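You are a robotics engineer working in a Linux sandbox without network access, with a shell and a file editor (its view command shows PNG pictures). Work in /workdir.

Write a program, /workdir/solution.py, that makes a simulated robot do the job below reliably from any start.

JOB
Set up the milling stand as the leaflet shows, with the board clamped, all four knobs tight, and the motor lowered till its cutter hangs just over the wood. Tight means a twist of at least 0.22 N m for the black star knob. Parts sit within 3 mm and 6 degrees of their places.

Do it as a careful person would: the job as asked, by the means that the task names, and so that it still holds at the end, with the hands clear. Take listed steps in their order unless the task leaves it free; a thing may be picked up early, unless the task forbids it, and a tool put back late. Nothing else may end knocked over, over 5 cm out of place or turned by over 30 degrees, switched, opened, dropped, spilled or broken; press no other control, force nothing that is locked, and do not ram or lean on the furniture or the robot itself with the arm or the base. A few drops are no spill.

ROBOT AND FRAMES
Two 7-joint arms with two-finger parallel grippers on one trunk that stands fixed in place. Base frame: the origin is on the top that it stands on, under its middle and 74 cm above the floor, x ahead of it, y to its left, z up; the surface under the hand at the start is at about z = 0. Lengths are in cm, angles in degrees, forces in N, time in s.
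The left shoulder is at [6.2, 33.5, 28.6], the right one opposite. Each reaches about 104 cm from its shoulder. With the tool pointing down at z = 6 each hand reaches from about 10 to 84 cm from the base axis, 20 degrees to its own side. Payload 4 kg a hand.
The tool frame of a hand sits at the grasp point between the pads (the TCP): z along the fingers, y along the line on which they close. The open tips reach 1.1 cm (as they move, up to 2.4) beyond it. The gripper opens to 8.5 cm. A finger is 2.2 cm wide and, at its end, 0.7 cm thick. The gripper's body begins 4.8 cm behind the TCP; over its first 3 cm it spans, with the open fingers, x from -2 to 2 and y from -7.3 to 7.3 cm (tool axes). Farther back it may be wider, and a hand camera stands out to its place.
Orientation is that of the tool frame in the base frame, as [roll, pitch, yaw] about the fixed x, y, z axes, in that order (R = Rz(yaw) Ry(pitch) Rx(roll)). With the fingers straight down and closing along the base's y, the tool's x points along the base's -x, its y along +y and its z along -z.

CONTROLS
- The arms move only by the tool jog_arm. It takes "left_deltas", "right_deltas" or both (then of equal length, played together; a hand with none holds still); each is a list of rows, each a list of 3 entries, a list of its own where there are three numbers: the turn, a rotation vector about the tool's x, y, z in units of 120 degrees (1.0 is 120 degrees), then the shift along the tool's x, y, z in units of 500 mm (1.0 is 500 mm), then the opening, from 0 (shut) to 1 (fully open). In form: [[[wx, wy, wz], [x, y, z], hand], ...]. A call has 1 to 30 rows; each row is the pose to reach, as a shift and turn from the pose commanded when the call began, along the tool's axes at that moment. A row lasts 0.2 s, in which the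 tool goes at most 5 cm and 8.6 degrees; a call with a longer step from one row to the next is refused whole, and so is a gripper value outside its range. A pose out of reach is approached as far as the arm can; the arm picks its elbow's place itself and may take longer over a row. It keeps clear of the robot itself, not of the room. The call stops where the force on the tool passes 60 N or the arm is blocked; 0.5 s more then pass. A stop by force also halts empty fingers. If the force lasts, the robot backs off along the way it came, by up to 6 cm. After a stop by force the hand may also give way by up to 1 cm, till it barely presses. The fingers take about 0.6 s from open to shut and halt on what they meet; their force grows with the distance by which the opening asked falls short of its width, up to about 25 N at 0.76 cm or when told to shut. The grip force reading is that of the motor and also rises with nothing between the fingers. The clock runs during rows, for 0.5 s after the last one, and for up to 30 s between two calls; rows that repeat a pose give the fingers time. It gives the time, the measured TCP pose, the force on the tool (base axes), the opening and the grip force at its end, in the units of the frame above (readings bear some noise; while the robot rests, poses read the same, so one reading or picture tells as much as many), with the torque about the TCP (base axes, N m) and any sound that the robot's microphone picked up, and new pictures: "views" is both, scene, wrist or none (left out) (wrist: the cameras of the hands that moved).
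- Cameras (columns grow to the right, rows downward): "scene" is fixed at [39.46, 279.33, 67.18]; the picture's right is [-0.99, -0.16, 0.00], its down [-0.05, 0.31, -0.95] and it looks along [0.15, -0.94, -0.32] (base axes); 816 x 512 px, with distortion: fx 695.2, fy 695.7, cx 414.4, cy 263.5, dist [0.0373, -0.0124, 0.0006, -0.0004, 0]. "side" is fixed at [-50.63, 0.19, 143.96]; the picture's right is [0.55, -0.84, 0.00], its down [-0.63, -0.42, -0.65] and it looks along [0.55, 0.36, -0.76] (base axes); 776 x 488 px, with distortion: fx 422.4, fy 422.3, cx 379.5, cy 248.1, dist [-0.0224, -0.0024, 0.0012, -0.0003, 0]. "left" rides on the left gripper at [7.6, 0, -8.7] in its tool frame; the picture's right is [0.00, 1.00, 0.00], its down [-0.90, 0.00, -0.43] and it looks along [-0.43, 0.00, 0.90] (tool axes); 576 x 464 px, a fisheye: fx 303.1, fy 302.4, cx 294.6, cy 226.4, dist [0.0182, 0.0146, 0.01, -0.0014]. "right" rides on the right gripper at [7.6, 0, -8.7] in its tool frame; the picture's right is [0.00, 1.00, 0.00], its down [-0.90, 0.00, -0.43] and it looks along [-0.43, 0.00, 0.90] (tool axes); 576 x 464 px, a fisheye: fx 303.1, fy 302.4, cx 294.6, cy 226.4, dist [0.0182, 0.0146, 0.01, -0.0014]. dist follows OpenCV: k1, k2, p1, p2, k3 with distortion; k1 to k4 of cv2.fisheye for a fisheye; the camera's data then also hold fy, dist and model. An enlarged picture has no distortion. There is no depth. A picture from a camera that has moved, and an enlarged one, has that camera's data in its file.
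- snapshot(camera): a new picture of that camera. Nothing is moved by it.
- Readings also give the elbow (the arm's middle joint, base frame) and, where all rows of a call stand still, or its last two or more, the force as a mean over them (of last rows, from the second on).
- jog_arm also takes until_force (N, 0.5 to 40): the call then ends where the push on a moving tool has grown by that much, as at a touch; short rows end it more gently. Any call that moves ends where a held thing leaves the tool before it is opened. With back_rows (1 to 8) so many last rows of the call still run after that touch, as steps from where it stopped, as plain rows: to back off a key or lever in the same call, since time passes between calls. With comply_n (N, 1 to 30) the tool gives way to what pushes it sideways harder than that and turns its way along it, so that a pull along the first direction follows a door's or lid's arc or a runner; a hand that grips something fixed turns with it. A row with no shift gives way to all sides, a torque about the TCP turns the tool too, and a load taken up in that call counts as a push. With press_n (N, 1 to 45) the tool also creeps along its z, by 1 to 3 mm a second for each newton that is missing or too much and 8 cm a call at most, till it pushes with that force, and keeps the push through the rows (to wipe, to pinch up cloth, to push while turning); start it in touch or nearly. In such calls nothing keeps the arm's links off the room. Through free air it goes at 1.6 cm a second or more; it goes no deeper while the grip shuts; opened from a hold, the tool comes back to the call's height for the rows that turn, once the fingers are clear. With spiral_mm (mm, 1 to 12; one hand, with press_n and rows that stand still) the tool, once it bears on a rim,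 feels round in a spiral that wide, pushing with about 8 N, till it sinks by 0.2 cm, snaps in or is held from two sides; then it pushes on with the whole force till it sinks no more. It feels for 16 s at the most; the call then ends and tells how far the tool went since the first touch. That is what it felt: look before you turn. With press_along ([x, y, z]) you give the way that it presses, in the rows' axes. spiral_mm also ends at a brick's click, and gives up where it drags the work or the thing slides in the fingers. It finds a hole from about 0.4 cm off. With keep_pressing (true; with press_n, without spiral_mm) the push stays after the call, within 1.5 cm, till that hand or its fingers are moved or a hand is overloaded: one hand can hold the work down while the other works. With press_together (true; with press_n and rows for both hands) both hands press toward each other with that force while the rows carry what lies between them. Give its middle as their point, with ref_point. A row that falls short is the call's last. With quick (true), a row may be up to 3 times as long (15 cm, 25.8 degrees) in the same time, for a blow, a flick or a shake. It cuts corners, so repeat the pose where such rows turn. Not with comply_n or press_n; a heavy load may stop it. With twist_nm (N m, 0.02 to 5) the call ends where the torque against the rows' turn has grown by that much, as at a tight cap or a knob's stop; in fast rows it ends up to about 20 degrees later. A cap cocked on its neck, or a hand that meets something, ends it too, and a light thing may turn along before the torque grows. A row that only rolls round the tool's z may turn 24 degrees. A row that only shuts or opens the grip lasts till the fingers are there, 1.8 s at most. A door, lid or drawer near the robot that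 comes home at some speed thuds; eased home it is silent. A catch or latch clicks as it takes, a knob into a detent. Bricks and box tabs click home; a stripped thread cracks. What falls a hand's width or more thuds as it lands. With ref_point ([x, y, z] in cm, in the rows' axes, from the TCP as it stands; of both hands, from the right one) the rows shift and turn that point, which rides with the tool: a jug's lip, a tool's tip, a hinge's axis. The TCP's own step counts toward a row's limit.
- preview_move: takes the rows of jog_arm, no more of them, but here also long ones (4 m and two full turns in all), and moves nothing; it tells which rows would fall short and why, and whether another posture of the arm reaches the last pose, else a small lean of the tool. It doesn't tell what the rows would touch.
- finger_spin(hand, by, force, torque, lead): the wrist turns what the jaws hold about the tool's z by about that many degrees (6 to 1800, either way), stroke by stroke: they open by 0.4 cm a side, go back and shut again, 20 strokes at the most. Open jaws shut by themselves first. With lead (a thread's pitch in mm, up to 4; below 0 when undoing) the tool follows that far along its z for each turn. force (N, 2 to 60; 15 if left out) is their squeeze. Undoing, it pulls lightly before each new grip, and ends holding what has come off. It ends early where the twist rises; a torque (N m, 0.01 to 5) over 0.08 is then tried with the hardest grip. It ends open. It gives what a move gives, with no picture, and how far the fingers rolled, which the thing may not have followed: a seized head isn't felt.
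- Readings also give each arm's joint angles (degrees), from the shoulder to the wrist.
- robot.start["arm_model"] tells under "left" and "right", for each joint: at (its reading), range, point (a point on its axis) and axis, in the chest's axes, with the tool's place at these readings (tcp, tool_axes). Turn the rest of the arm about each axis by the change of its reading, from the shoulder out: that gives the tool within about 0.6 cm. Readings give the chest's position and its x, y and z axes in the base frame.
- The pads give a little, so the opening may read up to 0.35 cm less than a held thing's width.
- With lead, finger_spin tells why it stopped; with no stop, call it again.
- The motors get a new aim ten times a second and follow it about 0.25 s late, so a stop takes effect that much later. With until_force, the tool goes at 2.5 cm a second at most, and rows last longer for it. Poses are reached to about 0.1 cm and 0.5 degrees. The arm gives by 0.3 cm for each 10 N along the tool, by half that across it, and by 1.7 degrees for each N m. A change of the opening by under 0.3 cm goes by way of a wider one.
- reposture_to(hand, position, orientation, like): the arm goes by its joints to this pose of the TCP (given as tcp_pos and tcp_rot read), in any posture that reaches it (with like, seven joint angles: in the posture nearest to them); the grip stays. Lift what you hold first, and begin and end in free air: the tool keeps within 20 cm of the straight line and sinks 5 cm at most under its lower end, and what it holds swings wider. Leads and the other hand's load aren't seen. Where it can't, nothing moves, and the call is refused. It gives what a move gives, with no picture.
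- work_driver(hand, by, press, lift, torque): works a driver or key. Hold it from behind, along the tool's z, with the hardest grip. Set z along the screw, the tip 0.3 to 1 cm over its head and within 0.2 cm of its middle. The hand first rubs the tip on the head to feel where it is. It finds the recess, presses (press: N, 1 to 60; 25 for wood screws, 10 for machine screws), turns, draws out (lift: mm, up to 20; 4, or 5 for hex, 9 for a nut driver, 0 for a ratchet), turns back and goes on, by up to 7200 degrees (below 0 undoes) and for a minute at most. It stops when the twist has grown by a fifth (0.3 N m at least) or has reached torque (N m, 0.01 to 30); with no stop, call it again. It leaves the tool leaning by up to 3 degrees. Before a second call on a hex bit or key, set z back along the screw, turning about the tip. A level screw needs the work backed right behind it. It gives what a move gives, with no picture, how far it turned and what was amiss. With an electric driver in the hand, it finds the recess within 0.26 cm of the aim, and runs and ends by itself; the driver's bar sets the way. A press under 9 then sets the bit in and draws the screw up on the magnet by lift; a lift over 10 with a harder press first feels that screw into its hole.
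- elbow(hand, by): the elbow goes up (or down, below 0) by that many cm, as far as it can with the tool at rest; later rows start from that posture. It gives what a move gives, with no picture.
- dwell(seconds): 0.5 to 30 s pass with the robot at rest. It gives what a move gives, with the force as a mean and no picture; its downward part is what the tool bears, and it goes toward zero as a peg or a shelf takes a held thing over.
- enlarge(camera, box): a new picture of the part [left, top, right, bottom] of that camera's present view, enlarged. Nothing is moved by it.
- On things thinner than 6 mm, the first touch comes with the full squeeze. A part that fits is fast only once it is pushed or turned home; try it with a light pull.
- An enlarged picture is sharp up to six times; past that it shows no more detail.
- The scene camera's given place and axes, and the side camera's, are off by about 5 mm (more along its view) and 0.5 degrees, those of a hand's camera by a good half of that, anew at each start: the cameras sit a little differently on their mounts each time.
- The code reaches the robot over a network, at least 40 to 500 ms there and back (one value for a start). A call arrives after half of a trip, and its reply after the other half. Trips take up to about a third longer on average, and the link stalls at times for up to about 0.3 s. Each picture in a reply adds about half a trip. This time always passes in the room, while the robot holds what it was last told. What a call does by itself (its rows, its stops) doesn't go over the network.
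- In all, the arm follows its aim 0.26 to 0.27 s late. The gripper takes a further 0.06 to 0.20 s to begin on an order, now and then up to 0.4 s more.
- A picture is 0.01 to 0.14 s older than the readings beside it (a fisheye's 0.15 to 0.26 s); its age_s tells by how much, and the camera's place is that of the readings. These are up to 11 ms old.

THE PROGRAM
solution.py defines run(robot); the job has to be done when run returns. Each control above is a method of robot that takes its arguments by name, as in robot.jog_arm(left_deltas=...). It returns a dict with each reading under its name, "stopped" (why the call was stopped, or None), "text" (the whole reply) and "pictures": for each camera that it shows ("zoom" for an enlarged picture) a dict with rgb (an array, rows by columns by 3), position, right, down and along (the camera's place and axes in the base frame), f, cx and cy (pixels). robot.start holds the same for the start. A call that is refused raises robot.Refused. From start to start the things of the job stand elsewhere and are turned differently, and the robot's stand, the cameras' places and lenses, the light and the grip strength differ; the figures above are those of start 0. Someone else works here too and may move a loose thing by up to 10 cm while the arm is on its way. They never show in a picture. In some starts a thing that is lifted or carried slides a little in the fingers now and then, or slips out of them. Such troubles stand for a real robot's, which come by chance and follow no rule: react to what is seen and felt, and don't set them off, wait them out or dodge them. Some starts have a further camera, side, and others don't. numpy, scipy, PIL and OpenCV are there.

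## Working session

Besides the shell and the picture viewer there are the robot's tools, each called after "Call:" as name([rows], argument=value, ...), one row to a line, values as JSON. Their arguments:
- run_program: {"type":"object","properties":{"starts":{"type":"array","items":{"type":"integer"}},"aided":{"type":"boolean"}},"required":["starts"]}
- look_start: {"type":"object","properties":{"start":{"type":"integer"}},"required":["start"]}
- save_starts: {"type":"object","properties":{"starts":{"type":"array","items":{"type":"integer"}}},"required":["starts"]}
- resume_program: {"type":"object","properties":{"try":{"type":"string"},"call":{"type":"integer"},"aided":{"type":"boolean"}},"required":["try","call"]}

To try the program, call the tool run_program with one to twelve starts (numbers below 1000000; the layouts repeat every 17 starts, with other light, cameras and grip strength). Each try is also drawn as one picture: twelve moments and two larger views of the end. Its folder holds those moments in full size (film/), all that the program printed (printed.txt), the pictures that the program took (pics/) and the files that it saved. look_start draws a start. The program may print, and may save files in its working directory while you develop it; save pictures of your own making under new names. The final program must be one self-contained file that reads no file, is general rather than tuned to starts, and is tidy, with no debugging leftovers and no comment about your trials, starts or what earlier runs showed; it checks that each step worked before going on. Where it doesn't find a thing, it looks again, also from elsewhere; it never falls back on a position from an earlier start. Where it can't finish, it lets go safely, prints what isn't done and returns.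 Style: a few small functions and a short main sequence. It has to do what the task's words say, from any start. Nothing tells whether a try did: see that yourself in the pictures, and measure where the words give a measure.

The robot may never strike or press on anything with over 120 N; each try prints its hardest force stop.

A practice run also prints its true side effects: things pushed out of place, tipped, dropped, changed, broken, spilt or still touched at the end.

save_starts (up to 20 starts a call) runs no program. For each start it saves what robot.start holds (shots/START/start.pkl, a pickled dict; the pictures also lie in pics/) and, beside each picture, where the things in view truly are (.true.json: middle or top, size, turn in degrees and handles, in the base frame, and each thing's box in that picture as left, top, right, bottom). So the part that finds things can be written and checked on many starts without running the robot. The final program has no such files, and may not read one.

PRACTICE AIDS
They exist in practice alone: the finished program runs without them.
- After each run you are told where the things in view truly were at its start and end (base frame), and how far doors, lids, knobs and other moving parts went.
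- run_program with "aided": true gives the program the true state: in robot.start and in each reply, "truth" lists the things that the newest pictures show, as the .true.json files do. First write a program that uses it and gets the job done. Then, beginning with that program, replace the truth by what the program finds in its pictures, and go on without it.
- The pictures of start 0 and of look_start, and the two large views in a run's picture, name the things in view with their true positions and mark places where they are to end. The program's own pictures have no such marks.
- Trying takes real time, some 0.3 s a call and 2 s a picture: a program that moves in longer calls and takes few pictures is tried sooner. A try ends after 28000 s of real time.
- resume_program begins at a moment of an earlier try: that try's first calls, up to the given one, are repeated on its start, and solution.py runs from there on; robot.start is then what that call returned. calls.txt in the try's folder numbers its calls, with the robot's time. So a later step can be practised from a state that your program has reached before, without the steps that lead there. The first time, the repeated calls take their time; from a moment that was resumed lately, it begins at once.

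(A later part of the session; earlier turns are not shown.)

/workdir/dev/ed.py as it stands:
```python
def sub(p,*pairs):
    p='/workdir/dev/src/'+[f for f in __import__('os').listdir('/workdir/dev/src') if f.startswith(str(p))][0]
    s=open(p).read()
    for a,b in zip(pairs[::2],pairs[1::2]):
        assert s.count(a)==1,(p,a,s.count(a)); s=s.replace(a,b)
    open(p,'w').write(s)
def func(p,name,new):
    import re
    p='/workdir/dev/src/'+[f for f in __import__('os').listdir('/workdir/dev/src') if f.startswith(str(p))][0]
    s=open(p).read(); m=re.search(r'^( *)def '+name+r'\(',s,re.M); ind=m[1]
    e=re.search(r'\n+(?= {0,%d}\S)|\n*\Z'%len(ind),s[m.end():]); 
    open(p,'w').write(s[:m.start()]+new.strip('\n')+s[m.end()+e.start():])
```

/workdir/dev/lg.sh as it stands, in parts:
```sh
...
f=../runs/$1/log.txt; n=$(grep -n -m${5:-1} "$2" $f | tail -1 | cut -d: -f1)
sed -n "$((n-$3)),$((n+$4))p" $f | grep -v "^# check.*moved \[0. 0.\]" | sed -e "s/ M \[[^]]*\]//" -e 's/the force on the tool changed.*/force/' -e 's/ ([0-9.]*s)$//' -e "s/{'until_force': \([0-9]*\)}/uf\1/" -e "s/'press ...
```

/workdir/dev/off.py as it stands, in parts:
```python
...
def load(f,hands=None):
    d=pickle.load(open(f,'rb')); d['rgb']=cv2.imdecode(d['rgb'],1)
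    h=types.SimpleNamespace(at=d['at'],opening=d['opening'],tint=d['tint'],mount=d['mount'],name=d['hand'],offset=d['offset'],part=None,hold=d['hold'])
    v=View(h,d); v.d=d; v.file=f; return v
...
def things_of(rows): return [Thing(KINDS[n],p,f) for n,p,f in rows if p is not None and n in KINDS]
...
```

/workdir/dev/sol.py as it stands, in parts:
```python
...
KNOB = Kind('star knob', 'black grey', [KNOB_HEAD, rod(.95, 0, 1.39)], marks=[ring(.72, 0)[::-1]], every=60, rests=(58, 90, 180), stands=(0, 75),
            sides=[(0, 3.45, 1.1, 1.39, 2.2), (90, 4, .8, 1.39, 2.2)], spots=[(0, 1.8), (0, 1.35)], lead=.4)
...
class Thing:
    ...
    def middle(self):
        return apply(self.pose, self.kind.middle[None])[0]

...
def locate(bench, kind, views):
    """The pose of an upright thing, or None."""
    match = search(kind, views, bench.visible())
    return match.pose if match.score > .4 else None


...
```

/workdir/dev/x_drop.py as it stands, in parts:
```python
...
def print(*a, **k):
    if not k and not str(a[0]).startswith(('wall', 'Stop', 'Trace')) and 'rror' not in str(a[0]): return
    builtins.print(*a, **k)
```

View /workdir/pics/a.jpg

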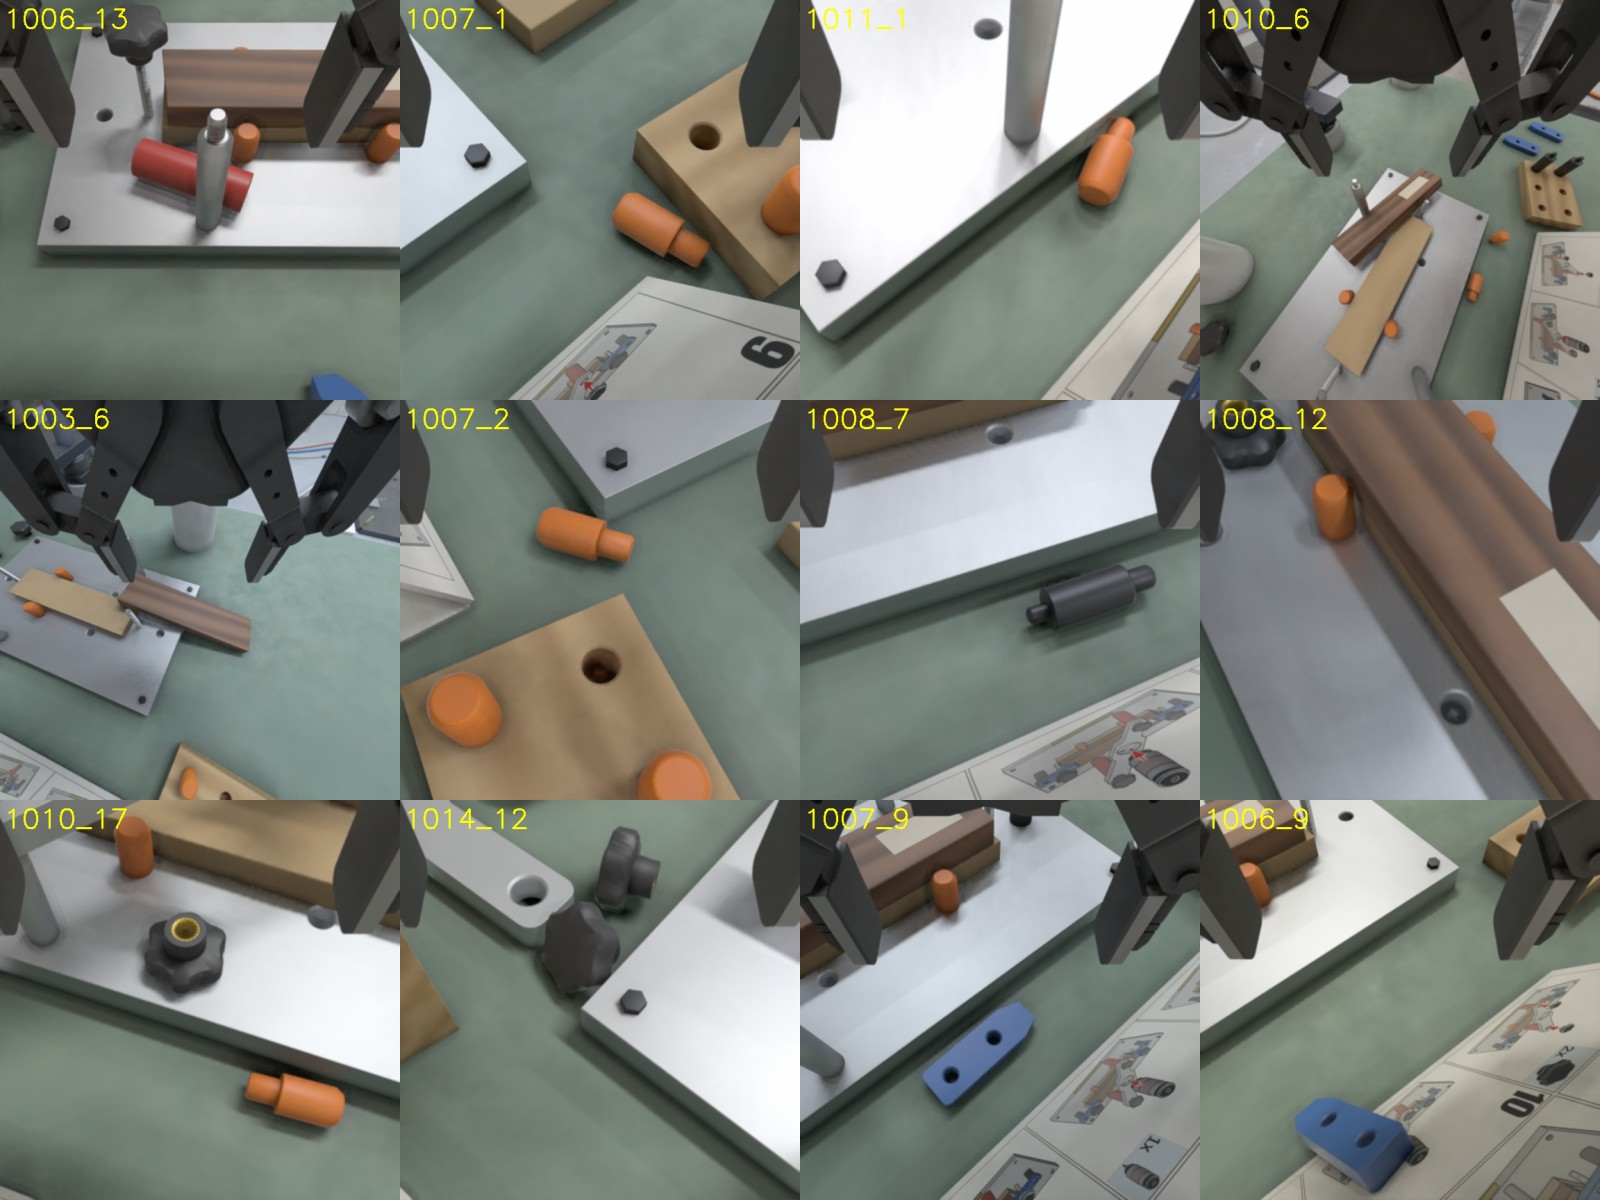

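```bash
cd /workdir/dev; python3 - <<'EOF'
from ed import *
sub(5,'match.score > .4 else None','match.score > .35 else None')
EOF
d(){ awk -v n=$2 '/^====/{c++} c==n' ../runs/015_start$1/log.txt | grep -A7 -m$3 "plan_drag" | grep -E "plan_drag|until_force|MISHAP" | sed -E 's/ M \[[^]]*\]//; s/the force on the tool//' | cut -c1-175; }; d 1007 1 4; echo; d 1011 1 4; echo; d 1006 13 2;  awk '/^====/{c++} c==1' ../runs/015_start1011/log.txt | grep -B2 -m1 "arm was stopped" | cut -c1-330; grep -h REFUSED ../runs/015_start*/log.txt | cut -c1-260 | shuf -n 5 --random-source=sol.py
```

```text
# plan_drag stop peg right [46.81, 10.92, 4.05] hd 60.0 lean 160.0 by [-1.5 -2.6  0. ] (4.2s)
67 229s r jog {'until_force': 4} [46.78, 10.94, 4.32] [179.8, -19.9, 60.2] F [0.0, -0.4, 0.5] w 0.0 [41, 45, -4, 95, -6, 19, 21] stopped in row 3 (right hand):  changed by as 
69 232s r jog {'until_force': 20} [45.29, 8.25, 4.07] [179.8, -20.0, 60.2] F [-0.4, 0.1, 0.0] w 0.0 [39, 43, -5, 101, -5, 15, 22]
# plan_drag stop peg right [47.19, 11.53, 4.2] hd 180.0 lean 180.0 by [-2.6 -1.5  0. ] (7.4s)
92 311s r jog {'until_force': 4} [47.2, 11.58, 4.14] [-179.8, -0.1, 179.8] F [-0.9, -0.8, 1.0] w 0.0 [45, 55, -3, 68, 3, 56, 130] stopped in row 3 (right hand):  changed by as
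94 314s r jog {'until_force': 20} [44.56, 10.08, 4.13] [-179.9, 0.1, 179.8] F [0.6, -0.8, 2.2] w 0.0 [46, 52, -3, 76, 3, 51, 129]
# plan_drag stop peg right [46.28, 11.3, 4.2] hd 60.0 lean 180.0 by [-2.6 -1.5  0. ] (11.2s)
115 392s r jog {'until_force': 4} [46.12, 11.15, 4.15] [-179.8, 0.0, 59.8] F [-0.6, -0.7, 0.7] w 0.0 [47, 54, 0, 71, 0, 54, 12] stopped in row 3 (right hand):  changed by as m
117 395s r jog {'until_force': 20} [43.63, 9.78, 4.14] [-179.9, -0.2, 59.9] F [1.5, -0.2, 2.5] w 0.0 [48, 50, 0, 78, 0, 50, 11]
# plan_drag stop peg left [45.23, 28.41, 4.2] hd -90.0 lean 180.0 by [3. 0. 0.] (9.1s)
160 550s l jog {'until_force': 4} [45.29, 28.24, 4.16] [-180.0, 0.0, -90.1] F [-0.2, 0.2, 0.8] w 0.0 [5, 35, -1, 115, 1, 28, 81] stopped in row 3 (left hand):  changed by as m
162 553s l jog {'until_force': 20} [48.43, 28.36, 4.29] [-179.9, 0.0, -90.0] F [0.2, 1.9, 9.2] w 0.0 [5, 37, -1, 109, 1, 32, 82]

# plan_drag stop peg right [42.8, 14.79, 4.2] hd 180.0 lean 180.0 by [3. 0. 0.] (4.7s)
63 232s r jog {'until_force': 4} [42.85, 14.84, 4.17] [-179.9, 0.0, -179.9] F [-0.1, 0.7, 0.3] w 0.01 [50, 55, -2, 69, 2, 55, 126] stopped in row 3 (right hand):  changed by a
# plan_drag stop peg left [44.02, 13.59, 4.2] hd -150.0 lean 180.0 by [ 1.5 -2.6  0. ] (6.6s)
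86 317s l jog {'until_force': 4} [44.02, 13.54, 4.15] [-179.9, 0.1, -150.0] F [0.4, 0.0, 0.4] w 0.01 [25, 38, -2, 109, 3, 32, 120] stopped in row 3 (left hand):  changed by as
88 320s l jog {'until_force': 20} [45.58, 10.87, 4.33] [-179.8, 0.3, -150.0] F [0.6, 0.0, 7.1] w 0.01 [27, 39, -2, 104, 3, 35, 118]
# plan_drag stop peg right [44.31, 12.67, 4.19] hd 90.0 lean 180.0 by [ 1.5 -2.6  0. ] (12.8s)
!! MISHAP the arm was stopped
# plan_drag stop peg right [44.31, 12.67, 4.19] hd 90.0 lean 180.0 by [ 1.5 -2.6  0. ] (11.9s)
!! MISHAP the arm was stopped
# plan_drag stop peg right [44.31, 12.67, 4.19] hd 90.0 lean 180.0 by [ 1.5 -2.6  0. ] (8.8s)

# plan_drag depth sleeve right [36.83, -29.58, 7.05] hd -90.0 lean 160.0 by [ 2.6 -1.5  0. ] (5.6s)
519 1766s r jog {'until_force': 4} [36.89, -29.6, 7.32] [-180.0, 19.9, -90.0] F [-0.2, -1.0, 0.9] w 0.0 [-15, 28, -3, 129, -35, 31, -44] stopped in row 3 (right hand):  change
521 1768s r jog {'until_force': 20} [39.4, -31.09, 7.15] [-180.0, 19.9, -90.0] F [-0.1, -0.1, 0.1] w 0.0 [-16, 30, -1, 124, -33, 34, -45]
# plan_drag depth sleeve right [36.91, -28.9, 7.2] hd -60.0 lean 180.0 by [ 2.6 -1.5  0. ] (16.7s)
539 1851s r jog {'until_force': 4} [36.95, -28.9, 10.51] [-180.0, 0.2, -59.8] F [-0.7, 0.4, 1.1] w 0.0 [7, 20, 0, 127, 0, 32, -66] stopped in row 2 (right hand):  changed by a
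541 1853s r jog {'until_force': 20} [37.39, -29.28, 10.57] [-179.7, 0.2, -59.4] F [-0.4, 0.1, 0.2] w 0.0 [6, 20, 0, 127, -1, 32, -64] stopped in row 1 (right hand):  changed b
106 394s r rep  [44.27, 12.64, 22.16] [179.9, -0.1, 89.9] F [0.5, 0.6, 0.0] M [0.01, 0.02, -0.03] w 8.51 [48, 43, -2, 58, 1, 78, 39]
107 395s r jog  [44.02, 12.67, 13.42] [-178.8, -0.3, 90.3] F [-6.5, -5.4, 20.5] M [-0.1, 0.94, 0.13] w 8.63 [47, 47, -3, 66, 1, 66, 39]
!! MISHAP the arm was stopped
582 reposture_to REFUSED it found no way there; nothing moved {'position': [32.2, -3.7, 32.2], 'like': [36.5, 41.8, -0.0, 58.9, -17.5, 121.1, -24.7], 'orientation': [180.0, 45.0, 15.1]}
587 reposture_to REFUSED it found no way there; nothing moved {'position': [48.2, -61.9, 24.7], 'like': [-38.8, 11.3, -0.0, 126.3, 74.3, -7.7, -66.7], 'orientation': [-180.0, -45.0, -28.3]}
91 reposture_to REFUSED it found no way there; nothing moved {'position': [36.8, 22.2, 50.6], 'like': [28.5, 19.3, 0.0, 50.9, 12.8, 130.8, -33.9], 'orientation': [-158.4, 9.6, 13.9]}
171 reposture_to REFUSED it found no way there; nothing moved {'position': [35.6, 4.1, 26.0], 'like': [39.3, 50.3, 0.0, 53.7, -7.6, 120.5, -10.5], 'orientation': [-180.0, 45.0, -30.1]}
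586 reposture_to REFUSED it found no way there; nothing moved {'position': [32.2, -3.7, 32.2], 'like': [36.5, 41.8, -0.0, 58.9, -17.5, 121.1, -24.7], 'orientation': [180.0, 45.0, 15.1]}
```

```bash
cd /workdir/dev; export OMP_NUM_THREADS=1 OPENBLAS_NUM_THREADS=1; cat > t36.py <<'EOF'
from ev import *
told=set()
for o in S:
    ps=[pickle.load(open(f,'rb')) for f in o['views'][:2]]; run=o['id'].rsplit('_',1)[0]
    allv=sorted(glob.glob(o['views'][0].rsplit('/',1)[0]+'/v*.pkl'),key=lambda f:int(re.sub(r'\D','',f.rsplit('/',1)[1])))
    before=pickle.load(open(allv[allv.index(o['views'][0])-1],'rb'))
    tb=before['truth'] or []; ta=[t for p in ps for t in p['truth'] or []]
    for th in things_of(ps[0]['things']):
        if not th.kind.sides or th.kind is KNOB: continue
        d=lambda tr:min([norm(th.middle()-t['centre']) for t in tr if t['name'].endswith(th.kind.name)]+[99])
        a,b=d(ta),d(tb)
        if b<.4 and .4<a<6: print(o['id'],o['kind'],'moved',th.kind.name,'FIXED' if th.fixed else 'loose',round(a,1),end='; ')
EOF
python3 t36.py
```

```text
015_1003_7 heel post moved heel post loose 1.3; 
```

```bash
cd /workdir/dev && wc -l src/*.py && cat src/1_geometry.py src/2_parts.py
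```

```text
  126 src/1_geometry.py
  161 src/2_parts.py
  268 src/3_vision.py
  131 src/4_hand.py
  155 src/5_bench.py
   89 src/6_plan.py
  162 src/7_task.py
   11 src/9_main.py
 1103 total
"""Sets up the milling stand in the leaflet's order, with both arms and their hand cameras.

Lengths are in cm and angles in degrees. A pose is a 4x4 matrix, a solid a cloud of the corners of a convex body.
"""
from collections import namedtuple
from contextlib import suppress
from functools import lru_cache

import cv2
import numpy as np
from numpy.linalg import inv, norm
from scipy import ndimage
from scipy.sparse.csgraph import dijkstra
from scipy.spatial import ConvexHull
from scipy.spatial.transform import Rotation

X, Y, Z = np.eye(3)


class Mishap(Exception):
    """A move did not turn out as planned."""


# ---------------------------------------------------------------- geometry

def pose(shift=(0, 0, 0), turn=(0, 0, 0)):
    """A pose, or a stack of them, from a shift and a rotation vector."""
    shift, turn = np.broadcast_arrays(np.asarray(shift, float), np.asarray(turn, float))
    T = np.zeros(shift.shape[:-1] + (4, 4))
    T[..., :3, :3] = Rotation.from_rotvec(np.radians(turn).reshape(-1, 3)).as_matrix().reshape(T[..., :3, :3].shape)
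    T[..., :3, 3], T[..., 3, 3] = shift, 1
    return T


def turned(axis, angles):
    return pose(turn=np.multiply.outer(angles, axis))


def raised(T, height):
    return pose(np.multiply.outer(height, Z)) @ T


def product(*stacks):
    """Every way to chain one pose from each stack."""
    result = np.eye(4)
    for stack in stacks:
        result = result.reshape(-1, 1, 4, 4) @ np.reshape(stack, (-1, 4, 4))
    return result.reshape(-1, 4, 4)


def apply(T, points):
    return points @ T[..., :3, :3].swapaxes(-1, -2) + T[..., None, :3, 3]


def lean(T):
    """The angle between a pose's z axis and straight up."""
    return np.degrees(np.arccos(np.clip(T[..., 2, 2], -1, 1)))


def ring(radius, z, x=0, y=0, corners=24):
    a = np.linspace(0, 2 * np.pi, corners, endpoint=False)
    return np.stack([x + radius * np.cos(a), y + radius * np.sin(a), z + 0 * a], 1)


def lathe(*profile, x=0, y=0):
    return np.vstack([ring(radius, z, x, y) for radius, z in profile])


def rod(radius, low, high, x=0, y=0):
    return lathe((radius, low), (radius, high), x=x, y=y)


def slab(half_outline, low, high):
    """A flat solid that is mirrored in y."""
    return np.array([(x, side * y, z) for x, y in half_outline for side in (1, -1) for z in (low, high)], float)


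def box(length, width, low, high, x=0):
    return slab([(x - length / 2, width / 2), (x + length / 2, width / 2)], low, high)


def dots(solids, step):
    """Points that fill the solids, about a step apart."""
    result = list(solids)
    for solid in solids:
        t = np.linspace(0, 1, int(np.ptp(solid, axis=0).max() / step) + 2)[:, None, None, None]
        points = (solid[:, None] * t + solid * (1 - t)).reshape(-1, 3)
        result.append(points[np.unique(np.round(points / step) @ (1, 1e3, 1e6), return_index=True)[1]])
    return np.vstack(result)


def gap(solid, points):
    """How far each point lies outside a solid."""
    faces = np.unique(ConvexHull(solid).equations.round(4), axis=0)
    return (points @ faces[:, :3].T + faces[:, 3]).max(-1)


# ---------------------------------------------------------------- the gripper

DOWN = turned(X, 180)
PALM = np.vstack([box(1.8, 4, -5.6, -4.8), box(4.2, 4.6, -8.5, -5.6), box(4.2, 8.6, -10, -8.5)])
WRIST = [slab([(3, 1), (7.2, 1.6), (9.9, 1.6)], -11.8, -8.1), box(2.4, 3.2, -12.3, -8.2, x=-4.4),
         box(4.5, 9, -17.5, -13.5, x=5.8), lathe((3.8, -9.8), (4.7, -18), (4.7, -36))[::2]]


def fingertip(opening):
    """How far the tips reach beyond the TCP."""
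    return np.sqrt(5.715 ** 2 - (opening / 2 - .6) ** 2) - 3.286


def jaws(opening):
    """The solids of both fingers, their links and the palm, in the tool frame."""
    y, z = opening / 2, fingertip(opening)
    finger = [(y, z), (y + .7, z), (y + 1.3, z - .6), (y + 1.3, z - 3.8), (y, z - 3.8)]
    link = [(y + .3, z - 3.7), (y + 1.3, z - 3.5), (y + 3.1, z - 4.5), (7, -7.6), (7, -10), (.6, -10), (.6, -7.5)]
    return [np.array([(x, side * a, b) for a, b in outline for x in (-half, half)])
            for outline, half in ((finger, 1.1), (link, 2)) for side in (1, -1)] + [PALM]


@lru_cache
def gripper(opening):
    """Points that fill the whole hand, in the tool frame."""
    solids = jaws(opening)
    return np.vstack([dots(solids[:2], .7), dots(solids[2:], 1.6), dots(WRIST, 2.6)])


# ---------------------------------------------------------------- the parts

Grip = namedtuple('Grip', 'tool width cost')


class Kind:
    """A sort of thing: what it looks like, how it can lie, how it can be held and how it goes in.

    marks: outlines of holes and labels.  every: the turn about z after which it looks the same,
    or 0 if it faces the robot.
    flips: it is the same upside down.  rests: leans in which it can lie.  stands: leans in which to put it down.
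    sides: (heading, width, half length, low, high) of the faces to grip, and spots: (x, z) of places on them.
    lead: how far above its seat it begins to engage.  If it stands in a hole, its origin is at the rim.
    """

    def __init__(self, name, colours, solids, marks=(), every=360, flips=False, rests=(), stands=(), sides=(), spots=(),
                 lead=0):
        self.name, self.colours, self.solids, self.marks = name, colours.split(), solids, list(marks)
        self.every, self.sides, self.spots, self.lead = every, sides, spots, lead
        corners = np.vstack(solids)
        self.middle, self.size = (corners.min(0) + corners.max(0)) / 2, np.ptp(corners, axis=0).max()
        over = [np.eye(4)] + [pose(2 * self.middle[2] * Z) @ DOWN] * flips
        self.likes = product(turned(Z, np.arange(0, 360, every or 360)), over)
        self.rests, self.stands = ([raised(T, -apply(T, corners)[:, 2].min()) for T in turned(X, np.array(leans))]
                                   for leans in (rests, stands))
        self.rests.insert(0, np.eye(4))

    @lru_cache
    def points(self):
        return dots(self.solids, 1)

    @lru_cache
    def grips(self):
        """All firm grips in which nothing but the pads touches the part, as tool poses in the part's frame."""
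        found = []
        for number, (heading, width, half, low, high) in enumerate(self.sides):
            face = np.stack(np.meshgrid(np.linspace(-half, half, 60), 0, np.linspace(low, high, 25)), -1).reshape(-1, 3)
            tools = product(pose([(x, 0, z) for x, z in self.spots]), turned(Y, np.arange(0, 360, 15)), DOWN,
                            turned(Z, np.array([0, 180])), raised(np.eye(4), np.array([-.4, -.15, 0, .3, .7, 1.2, 2])))
            on_pad = (abs(apply(inv(tools), face) + 1.85 * Z) < (1.1, 1, 1.85)).all(-1)
            areas = on_pad.mean(1) * 2 * half * (high - low)
            tools = turned(Z, heading) @ tools @ pose(-fingertip(width) * Z)
            body = apply(inv(tools), self.points())
            room = np.min([gap(solid, body).min(1) for solid in jaws(width)[2:] + WRIST], 0)
            off_middle = norm(np.cross(self.middle - tools[:, :3, 3], tools[:, :3, 2]), axis=1)
            costs = 2 / np.clip(areas, .1, 2.5) + off_middle / 3 + 3 * number
            found += [Grip(tools[i], width, costs[i]) for i in np.flatnonzero((areas > .55) & (room > .4))]
        return found


STAR = np.linspace(0, 2 * np.pi, 48, endpoint=False)
KNOB_HEAD = np.vstack([ring(scale * (1.865 + .145 * np.cos(6 * STAR)), z, corners=48)
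                       for scale, z in ((1, 1.39), (1, 2.17), (.91, 2.45))])
PEG_HOLES = [(x, y) for y in (-5, 5) for x in (3.7, -3.7)]
HEEL_HOLES = [(0, -15.8), (0, 15.8)]
STUDS = [(0, -12.2), (0, 12.2)]
COLUMNS = [(-9.19, 7.71), (9.19, -7.71)]
ALONG_BOARD = [(x, .7) for x in np.arange(-7.5, 8, 2.5)]
LABEL = np.array([(-8.85, -1.22, 2), (-3, -1.22, 2), (-3, 1.22, 2), (-8.85, 1.22, 2)])

PLATE = Kind('base plate', 'grey',
             [box(22, 38, 0, 2)] + [rod(.4, 2, 8.1, *at) for at in STUDS]
             + [rod(radius, 2, top, *at) for at in COLUMNS for radius, top in ((.8, 11.2), (.4, 12.7))],
             marks=[ring(.71, 2, *at) for at in PEG_HOLES + HEEL_HOLES], every=180)
BOLTS = [(x, y) for x in (-9.5, 9.5) for y in (-17.5, 17.5)]
FITTINGS = Kind('columns, studs and bolts', 'black grey', PLATE.solids[1:] + [rod(.7, 2, 2.4, *at) for at in BOLTS])
LEAFLET = Kind('leaflet', 'grey', [np.array([(x, y, z) for x, z in ((0, 0), (13.1, 28.1), (18.5, 0)) for y in (-21, 21)])],
               every=0)
RACK = Kind('rack', 'pale', [box(13.6, 8.6, 0, 2.4)], every=180)
BLOCK = Kind('motor block', 'pale', [box(8, 8, 0, 6.8)], every=90)
PEG = Kind('stop peg', 'orange dark', [lathe((.9, 0), (.9, 2.36), (.68, 2.7)), lathe((.6, 0), (.6, -1.2), (.45, -1.4))],
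           every=15, rests=(90, 180, 0), stands=(90,), sides=[(0, 1.8, .35, 0, 2.4)], spots=[(0, 1.2), (0, 1.9)], lead=1.4)
POST = Kind('heel post', 'black grey pale', [rod(1, 0, 3.8), lathe((.4, 3.8), (.4, 4.6), (.2, 4.8)),
                                   lathe((.6, 0), (.6, -1.2), (.45, -1.4))],
            every=15, rests=(90, 0), stands=(90,), sides=[(0, 2, .35, 0, 3.8)], spots=[(0, 1.9), (0, 2.9)], lead=1.4)
PALE = Kind('packing board', 'pale', [box(22, 5.5, 0, 1.8)], every=180, flips=True, rests=(90,), stands=(0,),
            sides=[(0, 5.5, 10, 0, 1.8)], spots=ALONG_BOARD, lead=2.7)
DARK = Kind('hardwood board', 'dark', [slab([(2.75, 10.3), (-2.75, 11)], 0, 2)[:, [1, 0, 2]]],
            marks=[LABEL], rests=(90, 180), stands=(0,), sides=[(0, 5.5, 10, 0, 2)], spots=ALONG_BOARD, lead=.9)
STRAP = Kind('strap clamp', 'blue', [slab([(-3, .8), (-1.65, 1.3), (4.75, 1.3), (5, 1.05)], 0, 1.2)],
             flips=True, rests=(90,), stands=(0,), sides=[(0, 2.6, 3.5, 0, 1.2)], spots=[(1.2, .6)], lead=2.3)
KNOB = Kind('star knob', 'black grey', [KNOB_HEAD, rod(.95, 0, 1.39)], marks=[ring(.72, 0)[::-1]], every=60, rests=(58, 90, 180), stands=(0, 75),
            sides=[(0, 3.45, 1.1, 1.39, 2.2), (90, 4, .8, 1.39, 2.2)], spots=[(0, 1.8), (0, 1.35)], lead=.4)
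SLEEVE = Kind('depth sleeve', 'red dark', [rod(1.4, 0, 7.8)], every=15, flips=True, rests=(90,), stands=(0, 90),
              sides=[(0, 2.8, .35, 0, 7.8)], spots=[(0, 4.5), (0, 6.3)], lead=10.7)
BRIDGE = Kind('motor bridge', 'grey', [slab([(-13.8, 1.3), (-13.4, 1.7), (13.4, 1.7), (13.8, 1.3)], 0, 1.6),
                                       slab([(-4.83, 1.7), (-2.88, 2.9), (2.88, 2.9), (4.83, 1.7)], 0, 1.6)],
              every=180, flips=True, rests=(90,), stands=(0,), sides=[(0, 5.8, 2.8, 0, 1.6)], spots=[(0, .6)], lead=2.9)
MOTOR = Kind('milling motor', 'grey black red dark orange',
             [lathe((2.5, 0), (2.6, 9.7), (2.3, 10.05), (.3, 10.3)), lathe((2.1, 0), (2.1, -1.5), (1.5, -2.2)),
              rod(.85, -3.5, -2.2), rod(.3, -5.2, -3.5)],
             every=15, rests=(90, 180), stands=(90,), sides=[(0, 5.2, .35, 0, 10)], spots=[(0, 4), (0, 6), (0, 8)], lead=5.2)
TABLE = Kind('table', 'table', [box(76, 123, -1, 0)])
ARM_BASE = Kind('arm base', 'grey black', [rod(4.8, 0, 70)])
SHELF = Kind('shelf', '', [box(18, 190, 0, 90)])
UNSEEN = Kind('what is not yet seen', '', [box(30, 190, 0, 31, x=62), box(80, 190, 0, 17, x=40)])
TRUNK = Kind('trunk', 'grey black', [rod(4.9, 0, 6), box(16, 7, 0, 12, x=-2), rod(4, 0, 60, x=-3)])


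def seats(kind, places, z, headings=(0, 0, 0, 0)):
    return [(kind, pose((x, y, z), heading * Z)) for (x, y), heading in zip(places, headings)]


# The leaflet's steps, with the seats in the plate's frame. A knob's seat is where its thread takes hold.
STEPS = (seats(PEG, PEG_HOLES, 2) + seats(PALE, [(0, 0)], 2, [-90]) + seats(DARK, [(0, 0)], 3.8, [-90])
         + seats(POST, HEEL_HOLES, 2) + seats(STRAP, STUDS, 5.8, [-90, 90]) + seats(KNOB, STUDS, 7.75)
         + seats(SLEEVE, COLUMNS, 2) + seats(BRIDGE, [(0, 0)], 9.8, [-40]) + seats(KNOB, COLUMNS, 12.35)
         + seats(MOTOR, [(0, 0)], 11.4))


class Thing:
    """One thing on the bench. Its pose is None while it is lost or in a hand."""

    def __init__(self, kind, T=None, fixed=False):
        self.kind, self.pose, self.fixed = kind, T, fixed

    def middle(self):
        return apply(self.pose, self.kind.middle[None])[0]

    def solids(self):
        return [apply(self.pose, solid) for solid in self.kind.solids]


CELL, CORNER, CELLS = .2, np.array([-20, -100]), (550, 1000)


def cells(points):
    return tuple(np.clip((points[..., i] - CORNER[i]) / CELL + .5, 0, CELLS[i] - 1).astype(int) for i in (0, 1))


@lru_cache(1000)
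def footprint(corners):
    """The cells under a solid, given as bytes, and its height over them."""
    solid = np.frombuffer(corners).reshape(-1, 3)
    area = tuple(slice(index.min(), index.max() + 1) for index in cells(solid))
    faces = np.unique(ConvexHull(solid).equations.round(4), axis=0) + (0, 0, 1e-5, 0)
    z = -((np.dstack(np.mgrid[area]) * CELL + CORNER) @ faces[:, :2].T + faces[:, 3]) / faces[:, 2]
    top, bottom = z[..., faces[:, 2] > 0].min(-1), z[..., faces[:, 2] < 0].max(-1)
    return area, top * (top > bottom)


class Relief:
    """The height of the given things over each cell of the bench."""

    def __init__(self, things):
        self.map = np.zeros(CELLS, np.float32)
        for area, top in (footprint(solid.tobytes()) for thing in things for solid in thing.solids()):
            self.map[area] = np.maximum(self.map[area], top)
        self.grown = {0: self.map}

    def under(self, points, margin=0):
        """The greatest height within a margin of each point."""
        if margin not in self.grown:
            side = 2 * round(margin / CELL) + 1
            self.grown[margin] = cv2.dilate(self.map, cv2.getStructuringElement(cv2.MORPH_ELLIPSE, (side, side)))
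        return self.grown[margin][cells(points)]

    def clearance(self, points, margin):
        return (points[..., 2] - self.under(points, margin)).min(-1)
```

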